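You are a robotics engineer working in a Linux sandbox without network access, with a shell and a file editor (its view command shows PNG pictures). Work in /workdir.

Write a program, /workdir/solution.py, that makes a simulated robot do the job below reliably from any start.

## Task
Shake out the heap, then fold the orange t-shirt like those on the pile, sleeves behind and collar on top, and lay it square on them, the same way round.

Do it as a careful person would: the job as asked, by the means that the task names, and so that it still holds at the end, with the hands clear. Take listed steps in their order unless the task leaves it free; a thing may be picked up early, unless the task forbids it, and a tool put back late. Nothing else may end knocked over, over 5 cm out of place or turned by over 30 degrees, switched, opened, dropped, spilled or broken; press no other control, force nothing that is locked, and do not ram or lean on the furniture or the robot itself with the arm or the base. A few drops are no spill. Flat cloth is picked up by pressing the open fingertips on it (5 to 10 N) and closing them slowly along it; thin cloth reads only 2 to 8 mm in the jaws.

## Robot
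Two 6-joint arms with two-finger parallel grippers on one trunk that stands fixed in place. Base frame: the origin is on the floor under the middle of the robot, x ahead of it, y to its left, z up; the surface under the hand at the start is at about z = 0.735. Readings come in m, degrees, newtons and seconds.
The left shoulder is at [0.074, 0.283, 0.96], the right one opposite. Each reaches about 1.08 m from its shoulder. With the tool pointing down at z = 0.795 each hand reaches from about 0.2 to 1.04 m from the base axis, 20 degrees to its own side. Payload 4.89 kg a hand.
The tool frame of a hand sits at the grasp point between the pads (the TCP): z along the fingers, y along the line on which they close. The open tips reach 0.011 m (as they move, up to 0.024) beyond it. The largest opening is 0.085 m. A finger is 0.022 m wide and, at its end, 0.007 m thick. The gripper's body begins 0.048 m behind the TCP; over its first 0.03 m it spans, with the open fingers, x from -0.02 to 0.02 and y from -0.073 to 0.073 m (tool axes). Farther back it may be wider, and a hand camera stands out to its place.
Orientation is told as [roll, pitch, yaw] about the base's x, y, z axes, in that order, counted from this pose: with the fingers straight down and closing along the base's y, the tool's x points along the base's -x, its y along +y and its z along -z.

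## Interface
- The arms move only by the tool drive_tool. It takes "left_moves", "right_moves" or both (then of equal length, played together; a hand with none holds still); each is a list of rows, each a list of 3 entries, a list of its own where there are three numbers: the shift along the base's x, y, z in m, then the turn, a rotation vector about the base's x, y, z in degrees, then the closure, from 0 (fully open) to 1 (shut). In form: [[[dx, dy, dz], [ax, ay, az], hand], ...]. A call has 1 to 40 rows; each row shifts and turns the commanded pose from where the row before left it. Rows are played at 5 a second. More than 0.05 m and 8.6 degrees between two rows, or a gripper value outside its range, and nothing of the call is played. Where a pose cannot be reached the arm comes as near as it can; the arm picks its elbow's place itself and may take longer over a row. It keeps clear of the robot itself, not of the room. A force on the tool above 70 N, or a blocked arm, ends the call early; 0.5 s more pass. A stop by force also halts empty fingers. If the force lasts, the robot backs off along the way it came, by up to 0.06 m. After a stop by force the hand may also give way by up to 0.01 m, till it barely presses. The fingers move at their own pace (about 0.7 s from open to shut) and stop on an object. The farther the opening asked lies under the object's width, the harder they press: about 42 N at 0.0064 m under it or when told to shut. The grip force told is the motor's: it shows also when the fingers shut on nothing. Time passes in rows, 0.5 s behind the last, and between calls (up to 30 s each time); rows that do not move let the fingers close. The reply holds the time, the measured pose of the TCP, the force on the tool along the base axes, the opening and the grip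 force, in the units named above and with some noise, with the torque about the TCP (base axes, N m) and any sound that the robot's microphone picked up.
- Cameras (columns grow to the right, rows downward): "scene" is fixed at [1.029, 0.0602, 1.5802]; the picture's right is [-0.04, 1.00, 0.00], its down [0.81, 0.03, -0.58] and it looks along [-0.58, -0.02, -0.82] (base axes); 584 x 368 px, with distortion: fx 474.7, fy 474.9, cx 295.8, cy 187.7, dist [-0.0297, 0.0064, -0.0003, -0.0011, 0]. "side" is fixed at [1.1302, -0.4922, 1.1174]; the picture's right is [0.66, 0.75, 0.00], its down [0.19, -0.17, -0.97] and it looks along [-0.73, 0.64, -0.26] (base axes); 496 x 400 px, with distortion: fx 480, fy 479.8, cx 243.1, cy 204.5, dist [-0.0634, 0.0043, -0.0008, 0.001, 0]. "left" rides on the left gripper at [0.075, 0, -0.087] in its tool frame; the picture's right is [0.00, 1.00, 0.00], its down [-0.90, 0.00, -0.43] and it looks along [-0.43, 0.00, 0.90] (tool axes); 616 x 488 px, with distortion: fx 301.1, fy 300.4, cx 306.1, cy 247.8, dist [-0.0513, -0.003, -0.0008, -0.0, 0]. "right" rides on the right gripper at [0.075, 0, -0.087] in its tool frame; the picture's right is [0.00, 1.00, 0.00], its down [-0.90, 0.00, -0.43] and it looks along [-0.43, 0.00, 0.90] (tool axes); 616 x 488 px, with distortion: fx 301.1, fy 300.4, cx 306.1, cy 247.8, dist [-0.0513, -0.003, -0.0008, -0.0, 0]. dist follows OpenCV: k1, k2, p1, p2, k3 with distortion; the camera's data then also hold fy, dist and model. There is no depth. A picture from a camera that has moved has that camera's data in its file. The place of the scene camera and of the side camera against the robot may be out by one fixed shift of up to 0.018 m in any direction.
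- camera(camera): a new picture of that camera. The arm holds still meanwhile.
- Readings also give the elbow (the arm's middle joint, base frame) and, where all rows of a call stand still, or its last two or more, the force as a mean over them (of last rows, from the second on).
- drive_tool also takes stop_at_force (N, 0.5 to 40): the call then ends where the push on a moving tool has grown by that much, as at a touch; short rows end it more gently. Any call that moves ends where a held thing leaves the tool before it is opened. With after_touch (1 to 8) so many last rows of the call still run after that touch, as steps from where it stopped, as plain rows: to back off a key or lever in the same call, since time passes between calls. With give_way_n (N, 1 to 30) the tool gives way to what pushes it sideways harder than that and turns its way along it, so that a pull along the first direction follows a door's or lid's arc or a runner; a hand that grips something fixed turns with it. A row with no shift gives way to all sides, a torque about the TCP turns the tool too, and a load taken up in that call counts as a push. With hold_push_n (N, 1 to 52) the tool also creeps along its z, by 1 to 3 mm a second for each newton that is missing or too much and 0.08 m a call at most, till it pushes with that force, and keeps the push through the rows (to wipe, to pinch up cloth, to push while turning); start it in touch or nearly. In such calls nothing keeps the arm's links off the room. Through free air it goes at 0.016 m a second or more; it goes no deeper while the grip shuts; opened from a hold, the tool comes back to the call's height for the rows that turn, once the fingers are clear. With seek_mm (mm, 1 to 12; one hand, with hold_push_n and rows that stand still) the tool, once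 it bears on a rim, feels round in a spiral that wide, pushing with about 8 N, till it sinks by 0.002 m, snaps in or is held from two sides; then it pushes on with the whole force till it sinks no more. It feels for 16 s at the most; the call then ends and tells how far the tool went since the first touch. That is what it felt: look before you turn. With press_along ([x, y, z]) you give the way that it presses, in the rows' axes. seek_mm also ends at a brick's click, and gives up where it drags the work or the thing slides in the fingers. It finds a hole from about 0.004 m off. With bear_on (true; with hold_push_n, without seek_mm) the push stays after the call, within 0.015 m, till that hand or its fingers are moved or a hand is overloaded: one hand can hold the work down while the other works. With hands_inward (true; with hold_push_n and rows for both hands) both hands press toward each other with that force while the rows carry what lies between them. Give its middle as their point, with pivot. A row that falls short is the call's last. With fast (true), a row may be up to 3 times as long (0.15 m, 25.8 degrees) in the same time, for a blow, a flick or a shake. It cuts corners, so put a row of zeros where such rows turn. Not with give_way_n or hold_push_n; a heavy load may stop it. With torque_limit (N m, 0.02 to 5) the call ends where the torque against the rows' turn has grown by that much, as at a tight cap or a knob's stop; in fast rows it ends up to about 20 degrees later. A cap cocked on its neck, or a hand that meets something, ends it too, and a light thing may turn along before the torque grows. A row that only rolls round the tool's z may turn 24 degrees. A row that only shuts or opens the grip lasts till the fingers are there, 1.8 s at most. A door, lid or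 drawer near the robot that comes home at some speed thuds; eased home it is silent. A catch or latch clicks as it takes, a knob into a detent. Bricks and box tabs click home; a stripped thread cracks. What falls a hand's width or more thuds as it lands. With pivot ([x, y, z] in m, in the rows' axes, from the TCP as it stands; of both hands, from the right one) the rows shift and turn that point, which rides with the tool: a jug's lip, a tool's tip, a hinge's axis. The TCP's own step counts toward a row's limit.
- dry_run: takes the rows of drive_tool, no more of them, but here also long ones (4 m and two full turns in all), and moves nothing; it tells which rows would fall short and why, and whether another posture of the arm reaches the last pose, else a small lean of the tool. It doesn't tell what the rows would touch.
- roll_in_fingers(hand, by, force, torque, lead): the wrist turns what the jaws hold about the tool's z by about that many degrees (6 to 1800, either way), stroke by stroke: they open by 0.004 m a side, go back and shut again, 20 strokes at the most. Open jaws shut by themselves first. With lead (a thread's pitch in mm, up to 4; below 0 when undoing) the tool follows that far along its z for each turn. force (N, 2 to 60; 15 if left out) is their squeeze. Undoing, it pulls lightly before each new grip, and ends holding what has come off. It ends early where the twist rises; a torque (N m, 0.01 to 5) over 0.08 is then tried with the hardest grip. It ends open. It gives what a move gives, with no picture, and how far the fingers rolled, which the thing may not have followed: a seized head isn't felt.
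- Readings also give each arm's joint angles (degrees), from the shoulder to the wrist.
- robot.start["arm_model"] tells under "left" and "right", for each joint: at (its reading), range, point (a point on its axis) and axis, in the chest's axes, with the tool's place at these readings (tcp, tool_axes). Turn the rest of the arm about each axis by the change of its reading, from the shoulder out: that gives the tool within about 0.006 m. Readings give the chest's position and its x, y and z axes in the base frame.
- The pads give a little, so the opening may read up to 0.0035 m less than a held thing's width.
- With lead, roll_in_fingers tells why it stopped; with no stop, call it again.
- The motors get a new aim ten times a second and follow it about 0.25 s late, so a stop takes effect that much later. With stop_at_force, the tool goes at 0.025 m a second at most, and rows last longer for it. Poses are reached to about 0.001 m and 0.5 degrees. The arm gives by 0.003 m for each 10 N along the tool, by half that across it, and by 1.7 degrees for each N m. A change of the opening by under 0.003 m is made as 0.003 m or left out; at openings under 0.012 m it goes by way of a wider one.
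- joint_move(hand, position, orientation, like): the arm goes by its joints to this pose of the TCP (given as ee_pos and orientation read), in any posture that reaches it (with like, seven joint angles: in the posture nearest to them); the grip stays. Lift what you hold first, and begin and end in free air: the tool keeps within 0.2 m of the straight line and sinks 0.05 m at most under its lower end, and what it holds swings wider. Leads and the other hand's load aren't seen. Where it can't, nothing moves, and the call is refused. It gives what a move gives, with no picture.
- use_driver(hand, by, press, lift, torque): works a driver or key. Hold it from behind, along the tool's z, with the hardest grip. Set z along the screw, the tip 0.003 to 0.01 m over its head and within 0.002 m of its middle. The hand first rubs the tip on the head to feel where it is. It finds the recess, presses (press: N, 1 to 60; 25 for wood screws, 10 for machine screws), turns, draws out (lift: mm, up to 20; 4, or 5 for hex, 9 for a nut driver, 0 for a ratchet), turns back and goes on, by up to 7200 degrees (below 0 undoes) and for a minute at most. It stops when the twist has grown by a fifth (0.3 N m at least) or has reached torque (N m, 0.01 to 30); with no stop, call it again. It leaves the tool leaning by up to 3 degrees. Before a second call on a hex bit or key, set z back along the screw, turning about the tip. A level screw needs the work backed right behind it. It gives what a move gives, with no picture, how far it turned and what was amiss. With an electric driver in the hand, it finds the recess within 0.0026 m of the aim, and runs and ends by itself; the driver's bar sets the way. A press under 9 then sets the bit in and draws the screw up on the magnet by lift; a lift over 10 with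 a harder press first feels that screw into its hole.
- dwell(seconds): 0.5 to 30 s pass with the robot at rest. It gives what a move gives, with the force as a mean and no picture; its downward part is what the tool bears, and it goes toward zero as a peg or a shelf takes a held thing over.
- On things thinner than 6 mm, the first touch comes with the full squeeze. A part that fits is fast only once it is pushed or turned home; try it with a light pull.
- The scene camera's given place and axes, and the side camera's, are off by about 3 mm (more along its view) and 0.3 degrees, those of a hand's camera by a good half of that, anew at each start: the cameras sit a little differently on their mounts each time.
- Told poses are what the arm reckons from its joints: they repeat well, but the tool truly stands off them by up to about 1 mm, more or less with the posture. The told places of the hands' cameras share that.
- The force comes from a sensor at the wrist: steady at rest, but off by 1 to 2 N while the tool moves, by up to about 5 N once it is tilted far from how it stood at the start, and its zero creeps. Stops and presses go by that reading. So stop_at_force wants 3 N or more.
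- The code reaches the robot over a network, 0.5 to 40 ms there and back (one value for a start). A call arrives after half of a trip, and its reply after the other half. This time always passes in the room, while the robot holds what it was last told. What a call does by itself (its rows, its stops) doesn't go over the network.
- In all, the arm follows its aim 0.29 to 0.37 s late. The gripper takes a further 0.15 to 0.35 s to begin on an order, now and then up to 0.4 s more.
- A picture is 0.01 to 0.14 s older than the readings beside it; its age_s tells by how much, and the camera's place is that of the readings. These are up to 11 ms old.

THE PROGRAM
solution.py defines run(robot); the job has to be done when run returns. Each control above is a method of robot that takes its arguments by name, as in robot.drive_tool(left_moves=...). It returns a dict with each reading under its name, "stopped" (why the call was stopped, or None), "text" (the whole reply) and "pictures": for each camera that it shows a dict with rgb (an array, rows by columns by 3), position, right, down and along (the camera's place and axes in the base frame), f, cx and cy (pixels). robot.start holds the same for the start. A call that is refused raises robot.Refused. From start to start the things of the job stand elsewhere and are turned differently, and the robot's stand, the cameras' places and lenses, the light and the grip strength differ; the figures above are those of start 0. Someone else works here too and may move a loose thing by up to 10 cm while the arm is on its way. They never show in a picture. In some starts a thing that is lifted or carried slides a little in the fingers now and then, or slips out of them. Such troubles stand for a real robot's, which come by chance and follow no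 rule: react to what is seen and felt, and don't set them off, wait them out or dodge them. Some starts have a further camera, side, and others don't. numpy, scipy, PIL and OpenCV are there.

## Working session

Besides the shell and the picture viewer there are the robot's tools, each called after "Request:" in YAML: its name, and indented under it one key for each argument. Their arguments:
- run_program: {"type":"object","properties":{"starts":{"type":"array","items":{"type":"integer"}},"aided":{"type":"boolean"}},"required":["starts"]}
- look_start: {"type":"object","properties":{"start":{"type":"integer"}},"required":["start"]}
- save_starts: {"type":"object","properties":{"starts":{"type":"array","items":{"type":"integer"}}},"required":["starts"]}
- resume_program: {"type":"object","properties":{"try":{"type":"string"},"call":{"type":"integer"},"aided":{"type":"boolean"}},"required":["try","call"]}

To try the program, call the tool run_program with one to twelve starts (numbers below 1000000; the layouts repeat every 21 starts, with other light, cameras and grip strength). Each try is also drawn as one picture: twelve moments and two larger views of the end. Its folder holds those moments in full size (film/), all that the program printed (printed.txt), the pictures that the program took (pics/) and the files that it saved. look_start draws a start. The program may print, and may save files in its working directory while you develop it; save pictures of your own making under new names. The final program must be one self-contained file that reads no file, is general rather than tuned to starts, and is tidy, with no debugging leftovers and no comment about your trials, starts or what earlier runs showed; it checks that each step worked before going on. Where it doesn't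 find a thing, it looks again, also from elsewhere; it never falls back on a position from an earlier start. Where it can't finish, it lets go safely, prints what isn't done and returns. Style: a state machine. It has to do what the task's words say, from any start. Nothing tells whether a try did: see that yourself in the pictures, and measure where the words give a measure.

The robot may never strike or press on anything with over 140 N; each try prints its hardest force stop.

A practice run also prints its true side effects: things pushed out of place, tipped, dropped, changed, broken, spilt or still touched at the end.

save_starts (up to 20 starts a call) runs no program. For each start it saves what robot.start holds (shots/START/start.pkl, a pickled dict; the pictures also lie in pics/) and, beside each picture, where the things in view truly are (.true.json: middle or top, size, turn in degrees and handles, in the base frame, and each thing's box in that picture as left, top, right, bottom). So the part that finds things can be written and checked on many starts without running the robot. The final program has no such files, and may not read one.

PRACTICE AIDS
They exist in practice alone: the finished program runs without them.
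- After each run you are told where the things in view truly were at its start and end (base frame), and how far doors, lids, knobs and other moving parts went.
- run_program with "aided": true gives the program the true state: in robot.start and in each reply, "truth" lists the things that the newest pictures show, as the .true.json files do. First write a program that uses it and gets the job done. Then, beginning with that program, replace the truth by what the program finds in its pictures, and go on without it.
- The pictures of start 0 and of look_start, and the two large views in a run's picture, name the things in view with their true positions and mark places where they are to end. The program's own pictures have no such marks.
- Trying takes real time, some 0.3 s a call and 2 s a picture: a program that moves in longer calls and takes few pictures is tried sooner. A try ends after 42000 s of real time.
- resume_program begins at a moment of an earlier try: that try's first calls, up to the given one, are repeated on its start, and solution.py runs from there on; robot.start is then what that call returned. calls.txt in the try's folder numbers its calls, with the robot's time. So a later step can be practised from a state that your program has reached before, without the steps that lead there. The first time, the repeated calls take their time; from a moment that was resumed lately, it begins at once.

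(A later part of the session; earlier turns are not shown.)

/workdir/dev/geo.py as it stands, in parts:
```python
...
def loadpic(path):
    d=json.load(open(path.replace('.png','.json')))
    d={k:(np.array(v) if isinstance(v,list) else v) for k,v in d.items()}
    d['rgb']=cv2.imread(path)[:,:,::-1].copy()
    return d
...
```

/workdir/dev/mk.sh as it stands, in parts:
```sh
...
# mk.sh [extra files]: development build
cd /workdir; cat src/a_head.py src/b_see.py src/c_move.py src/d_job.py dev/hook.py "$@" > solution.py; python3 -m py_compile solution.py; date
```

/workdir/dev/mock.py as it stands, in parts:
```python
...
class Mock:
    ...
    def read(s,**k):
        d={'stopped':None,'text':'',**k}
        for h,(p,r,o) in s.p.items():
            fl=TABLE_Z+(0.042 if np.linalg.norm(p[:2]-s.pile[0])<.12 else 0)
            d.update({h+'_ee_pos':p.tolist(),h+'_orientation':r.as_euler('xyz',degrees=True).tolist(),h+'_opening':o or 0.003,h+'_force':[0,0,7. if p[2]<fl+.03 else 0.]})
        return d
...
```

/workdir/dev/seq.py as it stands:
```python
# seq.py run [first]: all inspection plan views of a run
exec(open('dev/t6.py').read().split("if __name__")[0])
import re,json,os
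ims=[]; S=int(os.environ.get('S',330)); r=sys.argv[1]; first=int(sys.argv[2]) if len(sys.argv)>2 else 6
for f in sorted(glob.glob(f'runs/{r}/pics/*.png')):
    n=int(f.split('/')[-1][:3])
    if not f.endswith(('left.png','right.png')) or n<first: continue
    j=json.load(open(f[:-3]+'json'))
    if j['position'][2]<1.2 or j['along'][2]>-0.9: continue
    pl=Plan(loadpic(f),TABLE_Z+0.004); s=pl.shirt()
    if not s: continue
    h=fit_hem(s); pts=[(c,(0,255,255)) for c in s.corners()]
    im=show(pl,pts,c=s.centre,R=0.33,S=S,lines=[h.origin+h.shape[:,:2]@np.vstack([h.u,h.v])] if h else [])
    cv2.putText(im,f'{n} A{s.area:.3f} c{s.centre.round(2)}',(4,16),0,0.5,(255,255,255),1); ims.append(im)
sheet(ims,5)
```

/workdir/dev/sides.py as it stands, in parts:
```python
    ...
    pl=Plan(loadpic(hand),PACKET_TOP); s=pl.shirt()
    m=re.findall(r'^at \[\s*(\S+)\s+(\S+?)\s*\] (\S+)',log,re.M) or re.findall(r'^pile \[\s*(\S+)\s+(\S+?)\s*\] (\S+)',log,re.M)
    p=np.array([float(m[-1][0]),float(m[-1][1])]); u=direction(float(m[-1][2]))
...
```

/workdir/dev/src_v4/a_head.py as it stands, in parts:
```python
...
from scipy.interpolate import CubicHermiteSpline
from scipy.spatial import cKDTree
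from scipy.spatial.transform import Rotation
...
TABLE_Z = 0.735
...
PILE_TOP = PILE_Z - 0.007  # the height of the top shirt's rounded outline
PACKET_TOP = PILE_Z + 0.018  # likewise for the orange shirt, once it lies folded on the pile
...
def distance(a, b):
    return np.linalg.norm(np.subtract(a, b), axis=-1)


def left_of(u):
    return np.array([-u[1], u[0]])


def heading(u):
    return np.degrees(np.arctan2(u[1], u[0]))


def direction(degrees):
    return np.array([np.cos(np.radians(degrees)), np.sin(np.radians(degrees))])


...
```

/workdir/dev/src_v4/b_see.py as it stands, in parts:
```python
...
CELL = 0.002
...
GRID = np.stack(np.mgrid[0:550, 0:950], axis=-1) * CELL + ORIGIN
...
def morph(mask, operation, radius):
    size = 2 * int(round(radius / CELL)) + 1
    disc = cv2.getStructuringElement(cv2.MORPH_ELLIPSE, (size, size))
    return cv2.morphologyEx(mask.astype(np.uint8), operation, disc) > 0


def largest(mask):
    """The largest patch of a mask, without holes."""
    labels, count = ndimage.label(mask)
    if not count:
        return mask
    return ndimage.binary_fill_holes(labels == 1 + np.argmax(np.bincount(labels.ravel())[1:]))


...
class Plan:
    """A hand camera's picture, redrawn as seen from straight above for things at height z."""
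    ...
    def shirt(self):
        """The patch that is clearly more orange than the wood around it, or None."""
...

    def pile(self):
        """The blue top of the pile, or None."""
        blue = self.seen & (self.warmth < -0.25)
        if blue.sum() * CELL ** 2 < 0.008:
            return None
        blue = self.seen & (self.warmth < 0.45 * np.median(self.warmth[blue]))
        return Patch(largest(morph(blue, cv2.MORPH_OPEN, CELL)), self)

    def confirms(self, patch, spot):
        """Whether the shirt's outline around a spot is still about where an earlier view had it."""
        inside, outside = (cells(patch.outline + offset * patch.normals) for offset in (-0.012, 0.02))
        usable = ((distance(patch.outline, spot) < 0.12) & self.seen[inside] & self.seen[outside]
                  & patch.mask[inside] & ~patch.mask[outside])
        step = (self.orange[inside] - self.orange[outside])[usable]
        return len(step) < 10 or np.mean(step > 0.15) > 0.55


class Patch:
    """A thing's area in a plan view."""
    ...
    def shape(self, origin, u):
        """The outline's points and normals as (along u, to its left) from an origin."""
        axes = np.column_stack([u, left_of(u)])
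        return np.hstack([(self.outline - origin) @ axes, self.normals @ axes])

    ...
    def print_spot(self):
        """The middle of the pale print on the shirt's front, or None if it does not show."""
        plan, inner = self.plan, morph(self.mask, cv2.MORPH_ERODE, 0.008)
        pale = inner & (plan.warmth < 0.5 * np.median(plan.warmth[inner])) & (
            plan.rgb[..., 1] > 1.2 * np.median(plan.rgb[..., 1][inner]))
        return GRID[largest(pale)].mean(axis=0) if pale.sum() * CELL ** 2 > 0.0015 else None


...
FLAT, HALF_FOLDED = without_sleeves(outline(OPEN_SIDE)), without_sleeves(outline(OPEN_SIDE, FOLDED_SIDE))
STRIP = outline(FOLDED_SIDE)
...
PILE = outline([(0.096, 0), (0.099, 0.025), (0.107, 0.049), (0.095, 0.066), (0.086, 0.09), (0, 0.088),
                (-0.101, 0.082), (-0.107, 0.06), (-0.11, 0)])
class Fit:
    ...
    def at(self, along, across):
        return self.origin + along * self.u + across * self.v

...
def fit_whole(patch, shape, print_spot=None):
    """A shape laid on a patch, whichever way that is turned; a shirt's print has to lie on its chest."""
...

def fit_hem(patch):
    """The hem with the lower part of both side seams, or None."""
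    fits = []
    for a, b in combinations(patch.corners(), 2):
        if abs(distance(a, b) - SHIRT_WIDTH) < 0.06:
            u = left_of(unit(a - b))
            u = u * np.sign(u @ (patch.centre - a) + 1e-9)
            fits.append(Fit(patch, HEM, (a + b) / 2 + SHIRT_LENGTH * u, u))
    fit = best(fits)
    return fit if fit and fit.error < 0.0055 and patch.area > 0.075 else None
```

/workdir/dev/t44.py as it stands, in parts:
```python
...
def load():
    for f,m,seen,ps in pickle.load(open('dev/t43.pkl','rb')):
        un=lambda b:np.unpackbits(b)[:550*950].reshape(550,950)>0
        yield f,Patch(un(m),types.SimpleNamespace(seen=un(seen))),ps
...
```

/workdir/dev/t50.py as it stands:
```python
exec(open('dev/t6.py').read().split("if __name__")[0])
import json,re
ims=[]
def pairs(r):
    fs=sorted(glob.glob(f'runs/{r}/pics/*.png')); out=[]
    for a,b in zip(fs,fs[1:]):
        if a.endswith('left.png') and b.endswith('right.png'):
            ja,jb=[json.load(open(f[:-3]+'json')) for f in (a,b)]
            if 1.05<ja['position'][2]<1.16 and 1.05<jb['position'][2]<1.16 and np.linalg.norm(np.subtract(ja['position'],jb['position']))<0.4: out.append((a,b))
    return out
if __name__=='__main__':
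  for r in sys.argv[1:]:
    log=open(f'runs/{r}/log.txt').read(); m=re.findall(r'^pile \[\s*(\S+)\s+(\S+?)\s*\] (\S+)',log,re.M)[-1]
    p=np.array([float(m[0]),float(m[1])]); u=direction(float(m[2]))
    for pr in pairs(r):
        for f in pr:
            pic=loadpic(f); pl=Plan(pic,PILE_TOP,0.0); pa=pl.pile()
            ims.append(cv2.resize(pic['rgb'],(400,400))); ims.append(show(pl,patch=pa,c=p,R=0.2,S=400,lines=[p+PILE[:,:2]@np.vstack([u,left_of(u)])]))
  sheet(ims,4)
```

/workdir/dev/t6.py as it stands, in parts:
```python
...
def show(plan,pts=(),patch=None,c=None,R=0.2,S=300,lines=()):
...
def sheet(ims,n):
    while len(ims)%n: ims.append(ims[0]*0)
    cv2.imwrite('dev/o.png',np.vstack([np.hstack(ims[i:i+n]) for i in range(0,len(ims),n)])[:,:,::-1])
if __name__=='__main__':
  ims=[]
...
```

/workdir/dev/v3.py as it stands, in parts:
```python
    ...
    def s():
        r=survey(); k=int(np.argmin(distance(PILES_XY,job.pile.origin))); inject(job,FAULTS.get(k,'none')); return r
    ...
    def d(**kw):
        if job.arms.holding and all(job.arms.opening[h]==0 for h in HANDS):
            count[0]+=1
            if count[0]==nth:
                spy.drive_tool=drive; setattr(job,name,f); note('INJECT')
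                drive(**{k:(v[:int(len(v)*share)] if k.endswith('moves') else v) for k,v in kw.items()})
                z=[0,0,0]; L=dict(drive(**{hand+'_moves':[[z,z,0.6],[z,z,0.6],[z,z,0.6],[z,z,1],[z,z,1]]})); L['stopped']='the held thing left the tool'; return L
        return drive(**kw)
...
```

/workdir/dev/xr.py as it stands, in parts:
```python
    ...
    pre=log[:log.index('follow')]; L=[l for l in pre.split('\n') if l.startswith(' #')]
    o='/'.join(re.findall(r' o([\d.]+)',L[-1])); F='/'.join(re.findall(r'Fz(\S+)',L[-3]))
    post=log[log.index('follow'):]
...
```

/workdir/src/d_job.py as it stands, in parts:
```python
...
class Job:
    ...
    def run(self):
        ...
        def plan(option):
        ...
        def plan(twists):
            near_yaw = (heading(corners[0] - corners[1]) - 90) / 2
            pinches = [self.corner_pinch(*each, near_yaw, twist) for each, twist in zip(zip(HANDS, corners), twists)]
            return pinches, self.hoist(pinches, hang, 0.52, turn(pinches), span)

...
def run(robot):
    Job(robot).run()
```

View /workdir/dev/o.png

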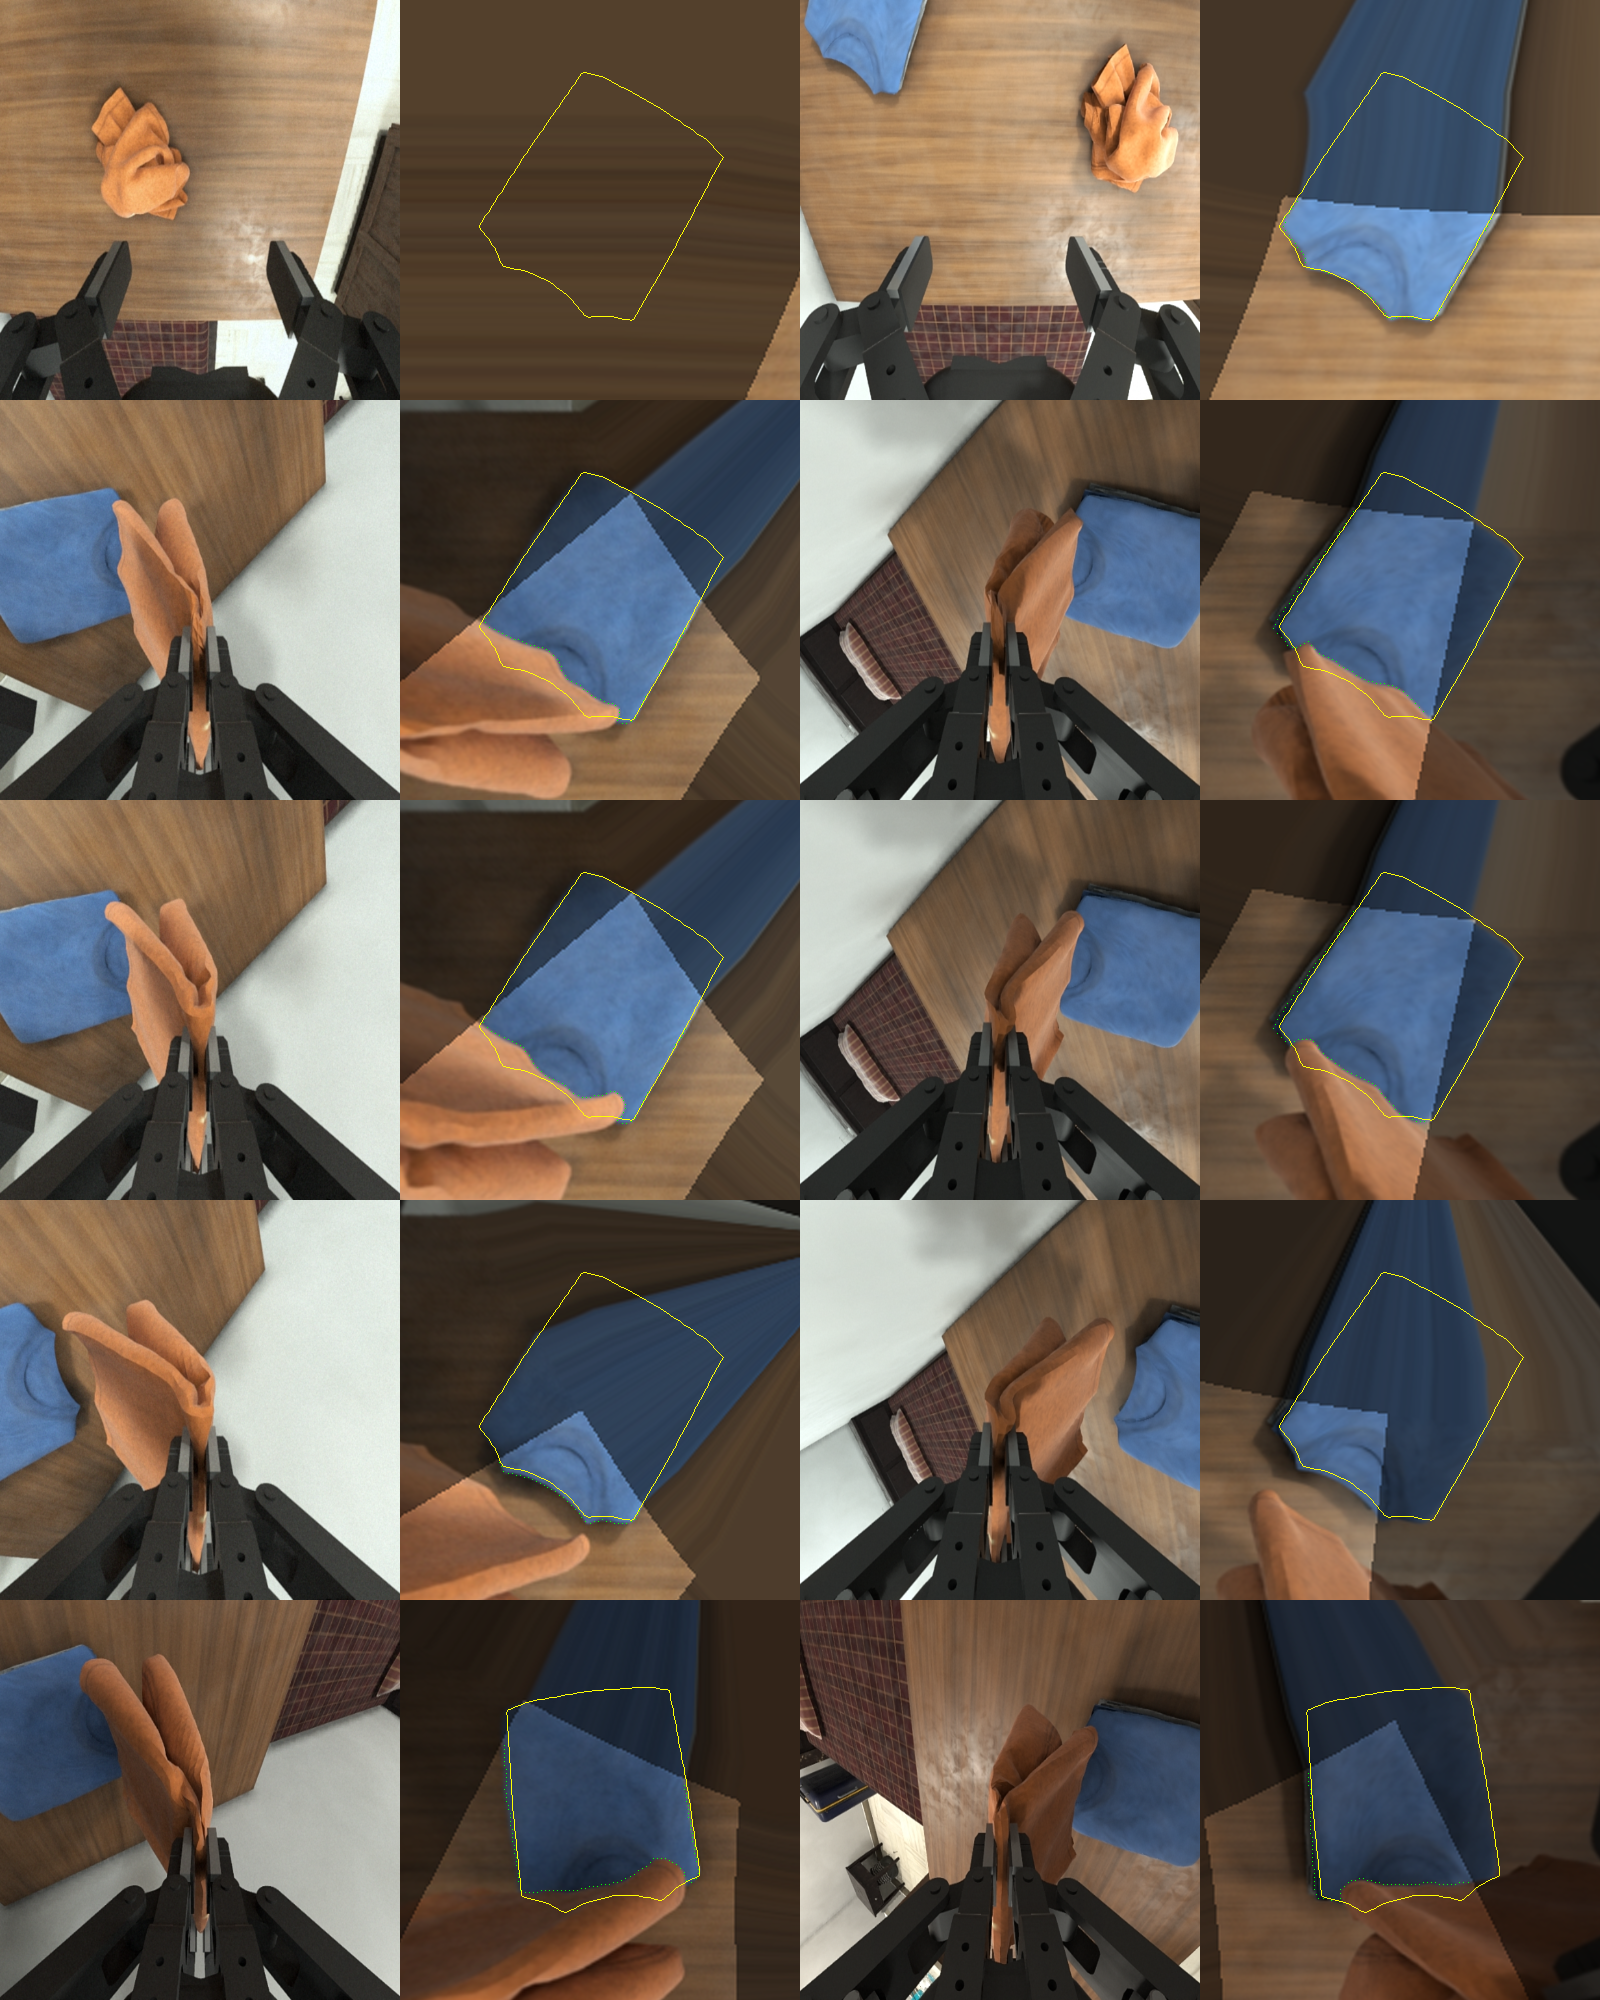

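```bash
cd /workdir && cat > dev/all.py <<'E'
# all.py run...: every (flat, half, strip, packet) series of the runs with grips and profiles
exec(open('dev/t6.py').read().split("if __name__")[0])
import re,json,os
np.set_printoptions(linewidth=250); S=int(os.environ.get('S',240)); ims=[]
def prof(s,o,u,xs):
    q=(s.points-o)@np.column_stack([u,left_of(u)])
    return np.round([[ (f(q[np.abs(q[:,0]-x)<0.004,1])*1000 if (np.abs(q[:,0]-x)<0.004).any() else 0) for x in xs] for f in (np.max,np.min)]).astype(int)
def pics(r):
    out=[]
    for f in sorted(glob.glob(f'runs/{r}/pics/*.png')):
        if f.endswith(('left.png','right.png')): out.append((f,json.load(open(f[:-3]+'json'))))
    return out
for r in sys.argv[1:]:
    log=open(f'runs/{r}/log.txt').read(); P=[f for f,j in pics(r) if j['position'][2]>1.19 and j['along'][2]<-0.9 and int(f.split('/')[-1][:3])>15]
    Z={f:j['position'][2] for f,j in pics(r)}
    ats=re.findall(r'^at \[\s*(\S+)\s+(\S+?)\s*\] (\S+)',log,re.M); outs=re.findall(r'^packet .* out (\S+)',log,re.M)
    stacks=[s for s in log.split('== STACK')[1:] if '== PAT' in s]; got={}; n=0
    for f in P:
        pl=Plan(loadpic(f),TABLE_Z+0.004); s=pl.shirt()
        if not s or not s.whole or n>=len(ats): continue
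        p=np.array([float(ats[n][0]),float(ats[n][1])]); u=direction(float(ats[n][2]))
        if distance(s.centre,p)<0.05 and Z[f]<1.28:
            pl=Plan(loadpic(f),PACKET_TOP); s=pl.shirt(); pk=prof(s,p,u,[-.095,-.03,0,.03,.055,.075])
            L=[l for l in stacks[n][:stacks[n].index('follow')].split('\n') if l.startswith(' #')]
            g='/'.join(re.findall(r' o([\d.]+)',L[-1]))
            im=show(pl,c=p,R=0.16,S=S,lines=[p+PILE[:,:2]@np.vstack([u,left_of(u)])]); cv2.putText(im,f'{r[-9:]} {outs[n]}',(4,16),0,0.5,(255,255,255),1)
            print(r[-9:].ljust(9),g,outs[n].ljust(6),*strip,'|',*pk); ims+=[got.get(k,im*0) for k in range(3)]+[im]; got={}; n+=1; continue
        if s.print_spot() is None: continue
        k=0 if s.area>0.12 else 1 if s.area>0.095 else 2
        if s.area>0.06:
            fit=fit_whole(s,(FLAT,HALF_FOLDED,STRIP)[k],s.print_spot())
            if fit.error<0.008:
                got[k]=show(pl,c=fit.at(-0.215,0),R=0.26,S=S,lines=[fit.origin+fit.shape[:,:2]@np.vstack([fit.u,fit.v])])
                if k==2: strip=prof(s,fit.origin,fit.u,[-.03,-.07,-.13,-.22,-.32,-.415])
sheet(ims,8)
E
python3 dev/all.py $(ls runs | grep ^033)
```

```text
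3_start12 6.8/5.1 0.0172 [84 83 79 77 81 83] [-81 -82 -85 -83 -79 -77] | [78 80 82 86 88 87] [ -83  -93  -97 -102 -112 -112]
3_start12 6.1/6.5 0.0158 [83 81 79 79 78 84] [-81 -81 -81 -79 -80 -82] | [78 79 84 93 99 98] [ -84  -93 -100 -110 -109 -109]
start4200 6.4/6.9 0.0087 [83 83 81 83 85 86] [-81 -83 -81 -83 -85 -86] | [82 84 87 91 93 95] [-81 -85 -88 -92 -94 -92]
start4200 7.1/3.6 0.0112 [86 85 80 81 86 88] [-78 -82 -82 -87 -87 -82] | [86 88 88 89 93 87] [ -79  -87  -92  -98 -102 -100]
start4203 6.8/6.8 0.0092 [82 78 74 76 79 81] [-76 -74 -75 -77 -79 -81] | [82 82 86 90 89 87] [-77 -86 -91 -94 -96 -96]
start4205 6.5/6.8 0.0139 [84 82 77 78 80 83] [-82 -83 -81 -78 -80 -83] | [ 79  85  94 101 102  95] [ -80  -88  -93  -96  -99 -103]
start4206 5.2/6.1 0.0087 [81 82 78 80 80 81] [-81 -82 -81 -80 -80 -77] | [77 77 75 77 79 81] [ -81  -97 -107 -104 -106 -108]
start4206 6.4/6.7 0.0104 [85 80 79 81 81 83] [-78 -80 -80 -84 -81 -77] | [77 82 84 88 92 94] [-78 -85 -86 -87 -88 -90]
start4208 5.9/5.6 0.0106 [81 84 78 77 82 83] [-83 -83 -82 -81 -82 -85] | [83 86 93 94 99 99] [-79 -80 -83 -91 -92 -90]
start4209 6.4/7.2 0.0101 [74 75 73 71 76 82] [-82 -81 -83 -80 -78 -79] | [78 82 87 88 88 82] [-82 -85 -88 -93 -95 -96]
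start4209 6.4/7.2 0.0093 [85 82 78 81 82 86] [-82 -80 -80 -85 -84 -83] | [85 88 89 90 90 93] [-76 -83 -86 -91 -95 -94]
start4210 6.7/6.5 0.0148 [83 83 78 77 80 81] [-83 -83 -80 -81 -80 -75] | [ 80  85  92 102 105 103] [-76 -86 -90 -94 -99 -97]
start4211 6.0/6.0 0.0107 [82 82 76 76 79 81] [-81 -81 -80 -82 -79 -77] | [81 89 92 96 99 92] [-79 -90 -93 -97 -99 -96]
start4214 7.0/7.0 0.0137 [77 76 76 81 85 88] [-77 -80 -80 -81 -85 -84] | [ 80  85  90  93  97 100] [-80 -82 -83 -84 -85 -85]
start4214 7.0/7.0 0.0065 [83 78 79 79 82 82] [-77 -80 -81 -85 -80 -76] | [87 86 90 93 91 87] [-79 -78 -82 -83 -82 -78]
start4216 6.8/6.8 0.0106 [80 83 81 82 85 86] [-82 -82 -81 -82 -84 -86] | [85 88 92 93 93 92] [-76 -85 -89 -94 -97 -98]
start4217 6.5/6.7 0.0173 [82 83 81 81 82 84] [-78 -79 -77 -79 -82 -80] | [ 80  86  93 105 108 104] [ -79  -89  -93  -97 -100  -99]
start4217 6.7/5.5 0.0188 [92 89 82 79 82 81] [-83 -83 -84 -83 -78 -73] | [ 82  86  87  97 105 106] [-79 -85 -89 -90 -92 -95]
```

View /workdir/dev/o.png

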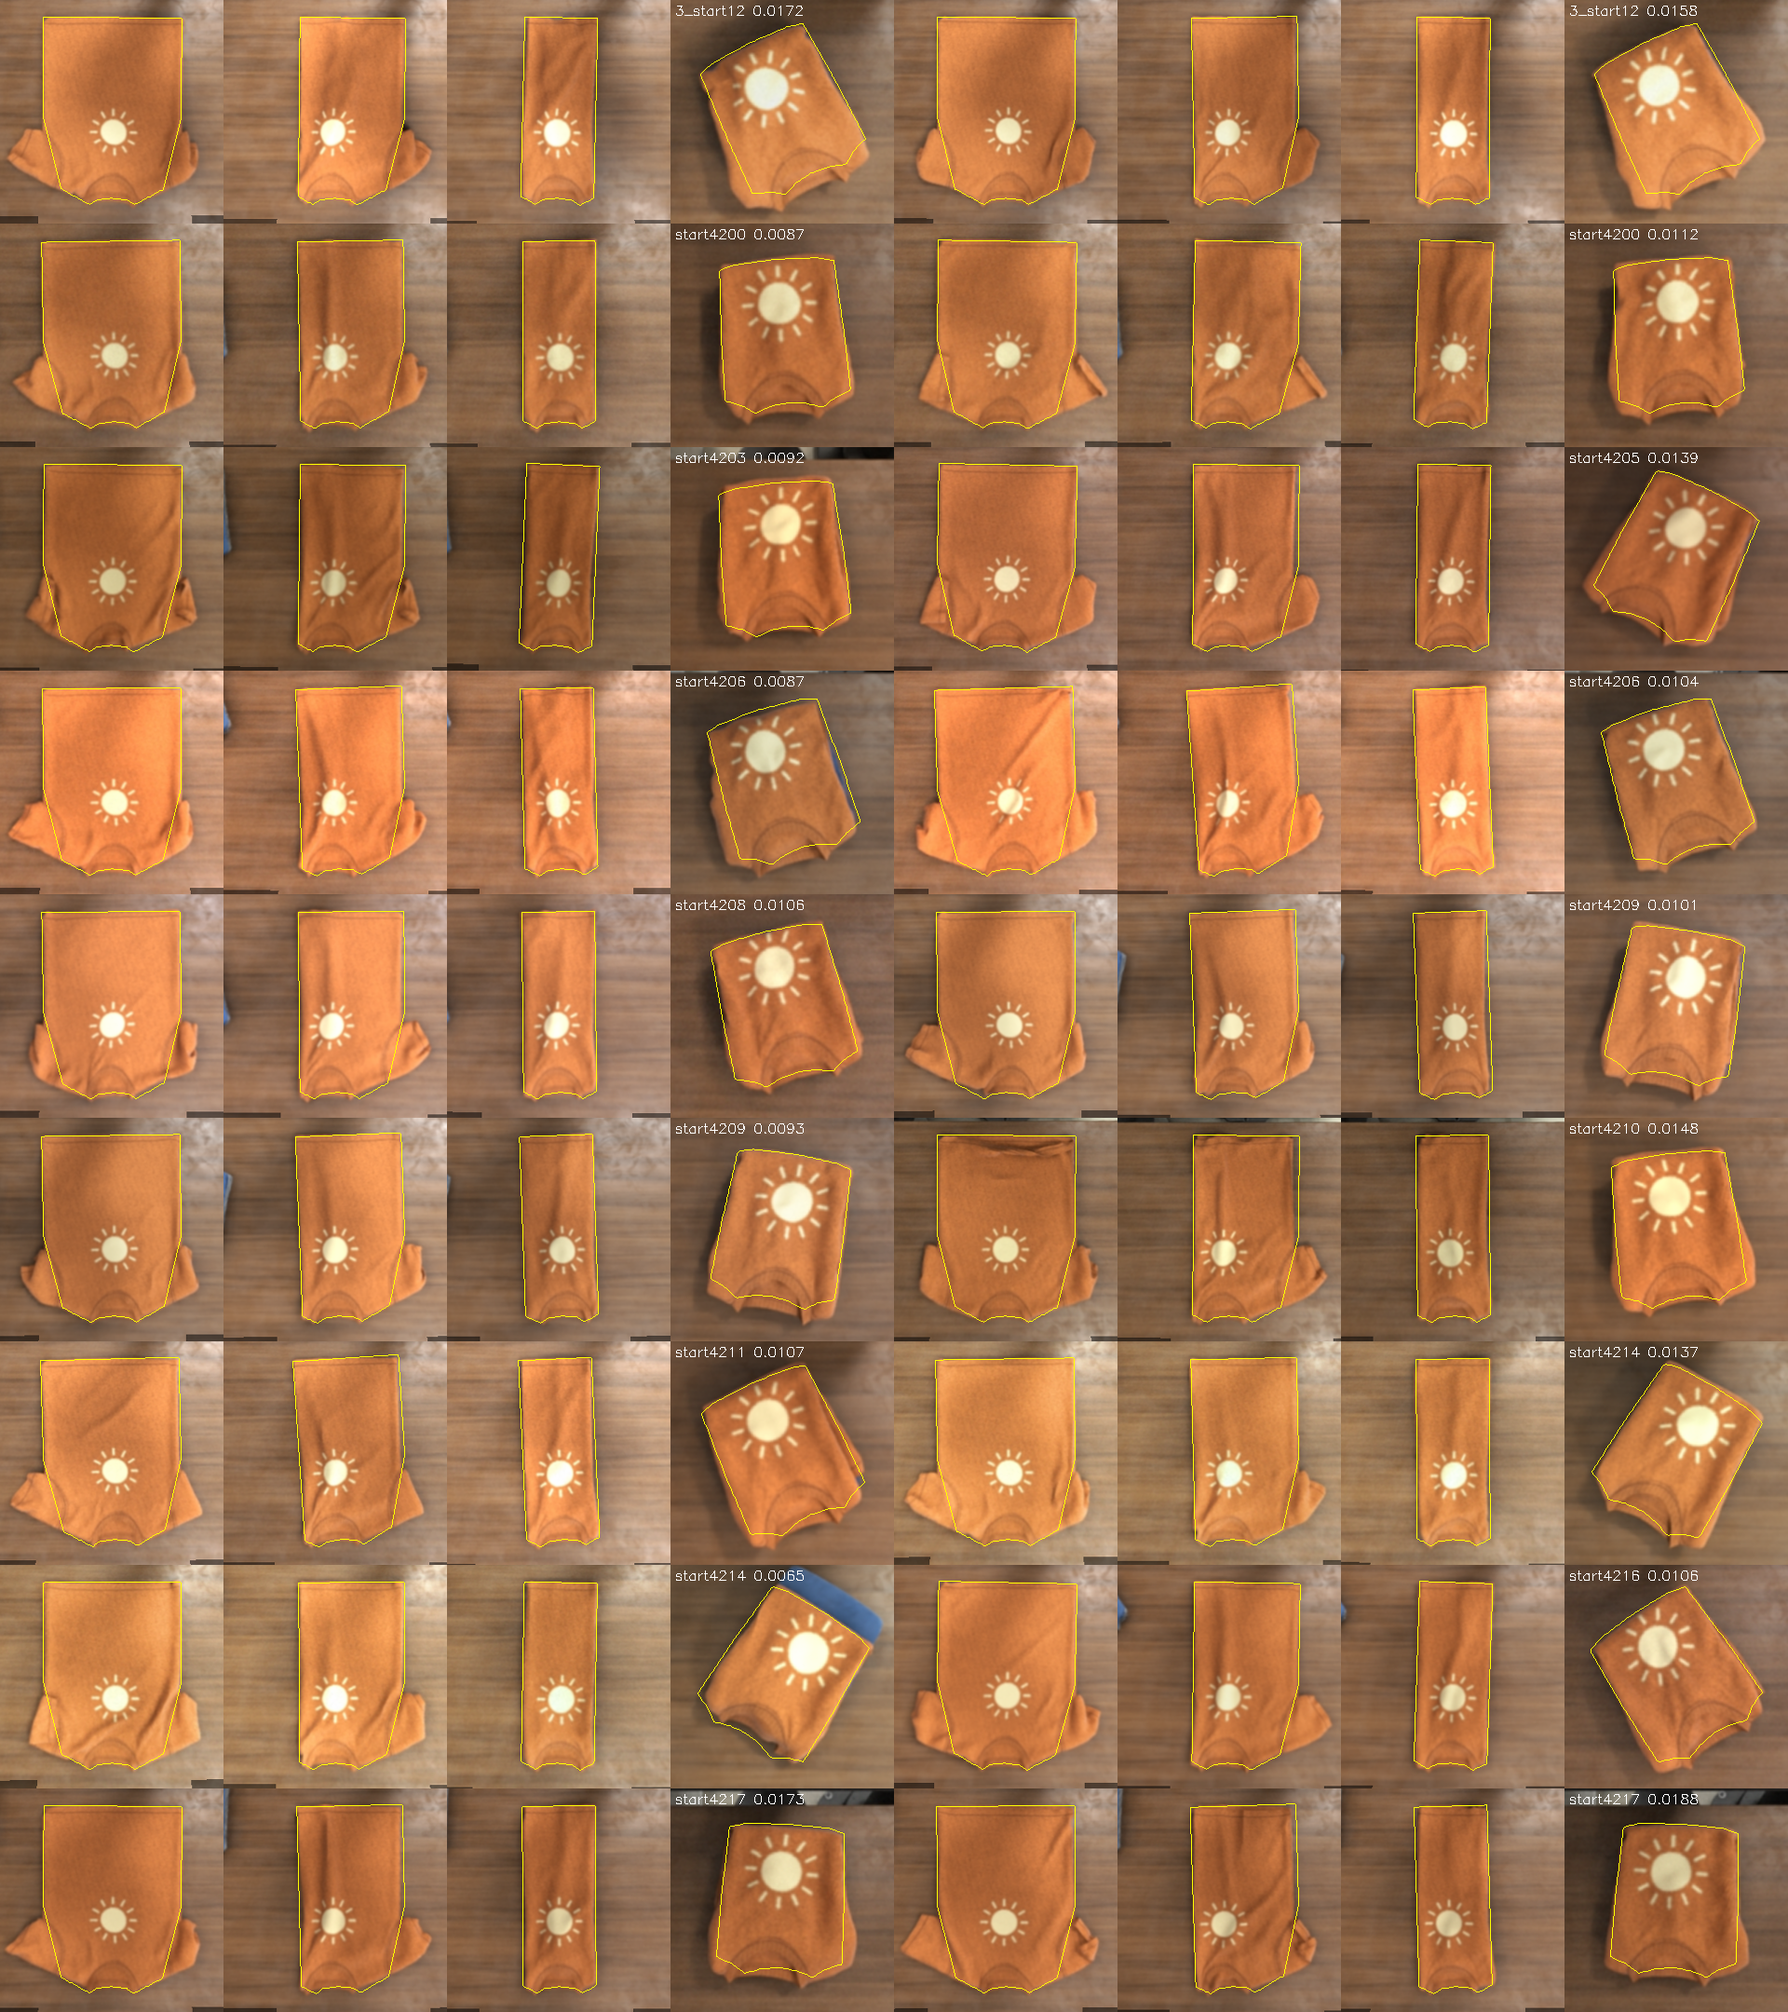

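```bash
cd /workdir && python3 - <<'E'
p='src/b_see.py'; s=open(p).read()
old=s[s.index('    def pile(self):'):s.index('    def confirms(')]
new='''    def blue(self):
        """The largest patch that is as blue as the pile's top shirt; it may be empty."""
        blue = self.seen & (self.warmth < -0.25)
        if blue.sum() * CELL ** 2 > 0.008:
            blue = self.seen & (self.warmth < 0.45 * np.median(self.warmth[blue]))
        return largest(morph(blue, cv2.MORPH_OPEN, CELL))

    def pile(self):
        """The blue top of the pile, or None."""
        top = self.blue()
        return Patch(top, self) if top.sum() * CELL ** 2 > 0.008 else None

'''
s=s.replace(old,new)
old='''def fit_hem(patch):'''
new='''def fit_hidden_pile(plans, origin, u):
    """The pile's middle and heading from views that show only parts of it, and all but its rear behind cloth.

    It is moved from where it was thought to be no farther than the blue and the bare table demand.
    """
    masks = [plan.blue() for plan in plans]
    rear = (GRID - origin) @ u < 0.02
    blue = np.vstack([GRID[mask] for mask in masks]) - origin
    bare = np.vstack([GRID[plan.seen & rear & ~mask & (distance(GRID, origin) < 0.25)] for plan, mask in zip(plans, masks)]) - origin

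    def outside(points, shift, way):
        return np.max(np.abs((points - shift) @ np.column_stack([way, left_of(way)])) - PILE[:, :2].max(axis=0), axis=1)

    def mismatch(change):
        shift, way = change[:2], direction(heading(u) + 500 * change[2])
        return (np.maximum(outside(blue, shift, way) - 0.004, 0).sum() - np.minimum(outside(bare, shift, way) + 0.004, 0).sum()
                + 40 * np.linalg.norm(change))

    change = minimize(mismatch, np.zeros(3), method="Nelder-Mead", options={"initial_simplex": 0.02 * np.eye(4, 3, -1)}).x
    return origin + change[:2], direction(heading(u) + 500 * change[2])


def fit_hem(patch):'''
s=s.replace(old,new)
open(p,'w').write(s)
p='src/a_head.py'; s=open(p).read()
s=s.replace('from scipy.spatial import cKDTree','from scipy.optimize import minimize\nfrom scipy.spatial import cKDTree')
open(p,'w').write(s)
E
cat > dev/t51.py <<'E'
exec(open('dev/t50.py').read().split("if __name__=='__main__':\n  for r")[0])
np.set_printoptions(precision=1,suppress=True,linewidth=200); rng=np.random.default_rng(0)
for r in sorted(glob.glob('runs/02[2-4]*')+glob.glob('runs/03[23]*')):
    r=r[5:]; log=open(f'runs/{r}/log.txt').read(); m=re.findall(r'^pile \[\s*(\S+)\s+(\S+?)\s*\] (\S+)',log,re.M)
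    if not m: continue
    m=m[-1]; p=np.array([float(m[0]),float(m[1])]); u=direction(float(m[2]))
    for pr in pairs(r):
        if int(pr[0].split('/')[-1][:3])<20: continue
        plans=[Plan(loadpic(f),PILE_TOP,0.0) for f in pr]; out=[]; t=time.time()
        for d,a in ((0*p,0),(0.03*u,0),(-0.03*u,0),(0.03*left_of(u),8),(-0.07*left_of(u)-0.05*u,-10)):
            o,w=fit_hidden_pile(plans,p+d,direction(heading(u)+a)); out.append(np.round([1000*(o-p)@u,1000*(o-p)@left_of(u),heading(w)-heading(u)]).astype(int))
        print(r[-9:],*out,round(time.time()-t,1),flush=True)
E
python3 dev/t51.py
```

```text
22_start1 [0 1 0] [ 3  1 -1] [-3  1 -1] [2 3 1] [ 0 -1 -2] 1.1
2_start10 [1 0 0] [10  0  0] [ 1 -1  0] [7 1 2] [ 2 -3 -2] 0.8
2_start11 [ 1 -1  0] [4 0 1] [-1 -2  0] [4 0 1] [ 2 -4 -2] 1.0
2_start17 [1 0 0] [5 1 1] [ 0 -1 -1] [4 0 0] [ 2 -3 -2] 1.0
22_start7 [0 1 0] [-12  -3  -5] [-4  2  0] [2 4 2] [-1 -2 -3] 0.7
22_start8 [ 1 -2  0] [ 4 -3  0] [-2 -3  0] [ 3 -1  1] [ 1 -5 -2] 1.1
start1015 [0 0 0] [8 4 2] [0 0 0] [7 2 2] [ 2 -2 -1] 0.9
3_start13 [ 1 -1  0] [6 0 0] [ 0 -1  0] [5 0 1] [ 3 -4 -3] 1.1
3_start14 [0 1 0] [ 3  2 -1] [-6  2 -1] [1 4 1] [-4  1 -2] 0.8
3_start15 [0 0 0] [5 0 0] [-3 -1  0] [3 2 1] [-1 -3 -2] 1.0
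3_start16 [ 3 -2  0] [ 7 -2  0] [ 1 -3  0] [ 5 -1  1] [ 4 -5 -2] 1.1
3_start18 [1 1 0] [ 8 -1 -2] [-1  1  0] [6 4 2] [ 2 -2 -2] 0.8
3_start19 [3 0 0] [ 4 -1  0] [3 0 0] [4 1 1] [ 3 -1  0] 0.9
start2044 [ 2 -3  0] [8 1 2] [ 1 -4  0] [ 7 -2  1] [ 2 -5 -1] 0.8
23_start3 [ 1 -1  0] [ 5 -2  0] [ 0 -3  0] [ 3 -1  1] [ 2 -5 -2] 1.5
23_start4 [ 1 -1  0] [1 0 1] [ 1 -1  0] [5 2 2] [ 3 -4 -2] 1.3
start5004 [2 1 0] [5 1 0] [2 1 0] [4 2 1] [ 3 -1 -1] 1.1
23_start9 [ 3  3 -1] [5 4 0] [ 2  3 -1] [4 6 1] [ 3  1 -2] 1.1
start2116 [2 0 0] [-2 -1 -1] [2 0 0] [6 2 1] [ 5 -3 -2] 1.5
start2249 [1 1 0] [ 2 -1 -2] [-2  1  0] [3 3 2] [ 1 -2 -3] 1.1
start2394 [0 0 0] [1 1 0] [-3  0  0] [-1  3  1] [-2 -1 -1] 0.9
start2553 [ 2 -2  0] [ 5 -2  0] [ 0 -3  0] [ 4 -1  1] [ 3 -5 -2] 1.1
start2698 [0 0 0] [8 0 0] [-1  0  0] [5 3 2] [ 1 -2 -2] 0.8
start2848 [2 0 0] [8 0 0] [2 0 0] [6 2 2] [ 5 -2 -2] 1.0
start2988 [ 2 -1  0] [ 7 -1  0] [ 2 -1 -1] [5 0 0] [ 4 -2 -1] 1.4
start3134 [0 0 0] [7 1 0] [-2  2 -1] [2 4 0] [-1 -1 -2] 0.7
start3277 [ 1 -2  0] [ 4 -2  0] [-2 -3 -1] [ 2 -1  1] [ 0 -5 -2] 1.0
start3440 [0 0 0] [4 0 0] [-2  0  0] [3 2 2] [ 1 -2 -2] 1.0
start3581 [ 3 -1  0] [ 6 -1  0] [ 2 -1  0] [4 0 1] [ 4 -4 -2] 1.1
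start3735 [0 1 0] [6 2 0] [-3  2  0] [3 4 2] [-1  0 -1] 0.7
start4200 [0 0 0] [ 3 -1  0] [-3 -1  0] [1 1 1] [ 0 -3 -2] 1.0
start4203 [1 0 0] [3 1 1] [ 0 -1  0] [3 1 1] [ 2 -3 -2] 1.1
start4205 [0 0 0] [30  0  0] [-15   0  -2] [2 1 2] [-12  -9   0] 0.5
start4206 [1 1 0] [5 2 1] [1 1 0] [4 3 2] [ 3 -2 -2] 1.1
start4207 [0 0 0] [6 1 0] [-3  1  0] [3 3 2] [-1 -1 -2] 0.8
start4208 [0 0 0] [6 0 0] [1 0 0] [5 2 1] [ 4 -3 -2] 1.0
start4209 [0 0 0] [4 0 0] [-2  0 -1] [2 2 1] [ 1 -2 -2] 1.4
start4210 [0 0 0] [17 -1 -4] [-19  -1   0] [1 0 1] [-16  -6  -1] 0.7
start4211 [ 3 -1  0] [9 0 0] [ 3 -2 -1] [7 0 1] [ 6 -4 -2] 1.0
start4214 [0 0 0] [11  0  0] [-22   0   0] [1 1 1] [-20  -4  -1] 0.6
start4216 [ 5 -2  0] [ 9 -1  0] [ 5 -2 -1] [ 7 -1  1] [ 6 -5 -2] 1.2
start4217 [ 3 -2  0] [ 6 -2  0] [ 1 -3  0] [ 5 -1  2] [ 3 -6 -2] 1.0
3_start12 [2 1 0] [6 5 1] [ 0  2 -1] [4 4 1] [ 3  0 -2] 1.0
3_start12 [2 1 0] [ 3  0 -2] [ 0  2 -1] [4 4 1] [ 2  0 -2] 1.1
start4200 [0 0 0] [ 2 -1  0] [-3 -1  0] [1 1 1] [ 0 -3 -2] 0.9
start4200 [0 0 0] [3 1 1] [-3 -1  0] [1 1 1] [ 0 -3 -2] 0.9
start4203 [ 2 -1  0] [-4 -4 -2] [ 1 -2  0] [4 0 1] [ 3 -4 -2] 1.0
start4205 [0 0 0] [30  0  0] [-15   0   0] [3 1 2] [-13  -9   1] 0.5
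start4206 [ 2 -1 -1] [-4 -5 -4] [ 1  0 -1] [4 4 2] [ 3 -2 -2] 1.1
start4206 [1 1 0] [6 1 0] [1 1 0] [4 3 2] [ 3 -2 -2] 1.0
start4208 [1 0 0] [6 0 0] [1 0 0] [5 2 2] [ 3 -2 -2] 1.0
start4208 [0 0 0] [6 0 0] [0 0 0] [5 2 1] [ 3 -3 -3] 1.1
start4209 [0 0 0] [3 3 1] [-2  0  0] [2 2 1] [ 1 -2 -3] 1.0
start4209 [1 1 0] [4 1 0] [-2  1 -1] [2 3 1] [ 0 -1 -2] 0.9
start4210 [0 0 0] [17 -1 -3] [-24  -1   0] [1 0 1] [-22  -6  -1] 0.5
start4211 [3 0 0] [9 0 0] [ 3 -1  0] [8 1 1] [ 6 -3 -2] 1.0
start4214 [0 0 0] [12  0 -1] [-21   0   1] [1 2 1] [-18  -5  -1] 0.6
start4214 [0 0 0] [11  0 -1] [-19   0  -1] [1 1 1] [-17  -4  -1] 0.6
start4214 [0 0 0] [30  0  0] [-4 -2  1] [ 1  4 -1] [ -3 -12   3] 0.4
start4216 [ 5 -2  0] [ 9 -2  0] [ 5 -2 -1] [ 7 -1  1] [ 6 -5 -2] 0.9
start4217 [ 2 -2  0] [ 6 -3  0] [ 1 -3  0] [ 5 -1  2] [ 3 -5 -2] 1.0
start4217 [ 2 -2  0] [ 6 -3  0] [ 1 -3  0] [ 5 -1  2] [ 3 -6 -2] 1.0
```

```bash
cd /workdir && S=380 python3 dev/seq.py 033_start4211 45 && grep -B7 '^!!' runs/033_start4211/log.txt | grep -v truth | cut -c1-200 | tail -22
```

```text
 #53 t=78.2 r36 l[0.74  0.034 0.76 ][0 0 1] Fz7.7 o35.2 g0 r[0.349 0.031 0.76 ][0 0 1] Fz8.1 o35.2 g2 
 #54 t=80.3 r98 l[0.74  0.034 0.761][0 0 1] Fz7.8 o3.2 g43 r[0.35  0.031 0.762][0 0 1] Fz8.5 o3.6 g42 
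INJECT
 #55 t=82.0 r75 l[ 0.741 -0.065  0.877][-20   0   1] Fz0.7 o2.8 g43 r[ 0.35  -0.045  0.855][-20   0   1] Fz0.0 o3.6 g43 
 #56 t=84.6 r107 l[ 0.741 -0.065  0.877][-20   0   1] Fz0.9 o0.0 g35 
!! the left hand holds no cloth
--
 #92 t=123.0 r33 l[0.551 0.159 0.762][-1  0 29] Fz11.9 o42.4 g3 
OFF [array([ 0.001, -0.001,  0.005]), array([-0.,  0.,  0.])]
 #93 t=123.9 r25 l[0.55  0.16  0.762][-1  0 29] Fz11.0 o42.4 g2 
 #94 t=124.7 r19 l[0.55  0.16  0.762][-1  0 29] Fz9.1 o42.0 g2 
 #95 t=126.6 r43 l[0.551 0.16  0.764][ 0 -1 29] Fz9.3 o2.0 g3 
 #96 t=129.4 r24 l[ 0.557 -0.125  0.784][ 0  0 29] Fz-0.2 o0.0 g34 
!! the left hand holds no cloth
--
option 0 0
 #114 t=140.0 r4 l[0.544 0.17  0.826][ 0  0 31] Fz0.1 o42.4 g0 
 #116 t=142.4 r53 l[0.545 0.169 0.761][-1 -1 31] Fz12.0 o43.2 g3 
 #117 t=143.2 r28 l[0.545 0.169 0.761][-1  0 31] Fz10.0 o42.8 g3 
 #118 t=145.7 r80 l[0.546 0.169 0.764][ 0  0 31] Fz12.0 o2.0 g4 
 #119 t=146.8 r29 l[0.545 0.134 0.834][ 0  0 31] Fz-0.4 o0.8 g0 stopped in row 4 (left hand): the held thing left the tool; the commanded pose is now the measured one stopped in row 4 (left hand): the
!! the left hand holds no cloth
```

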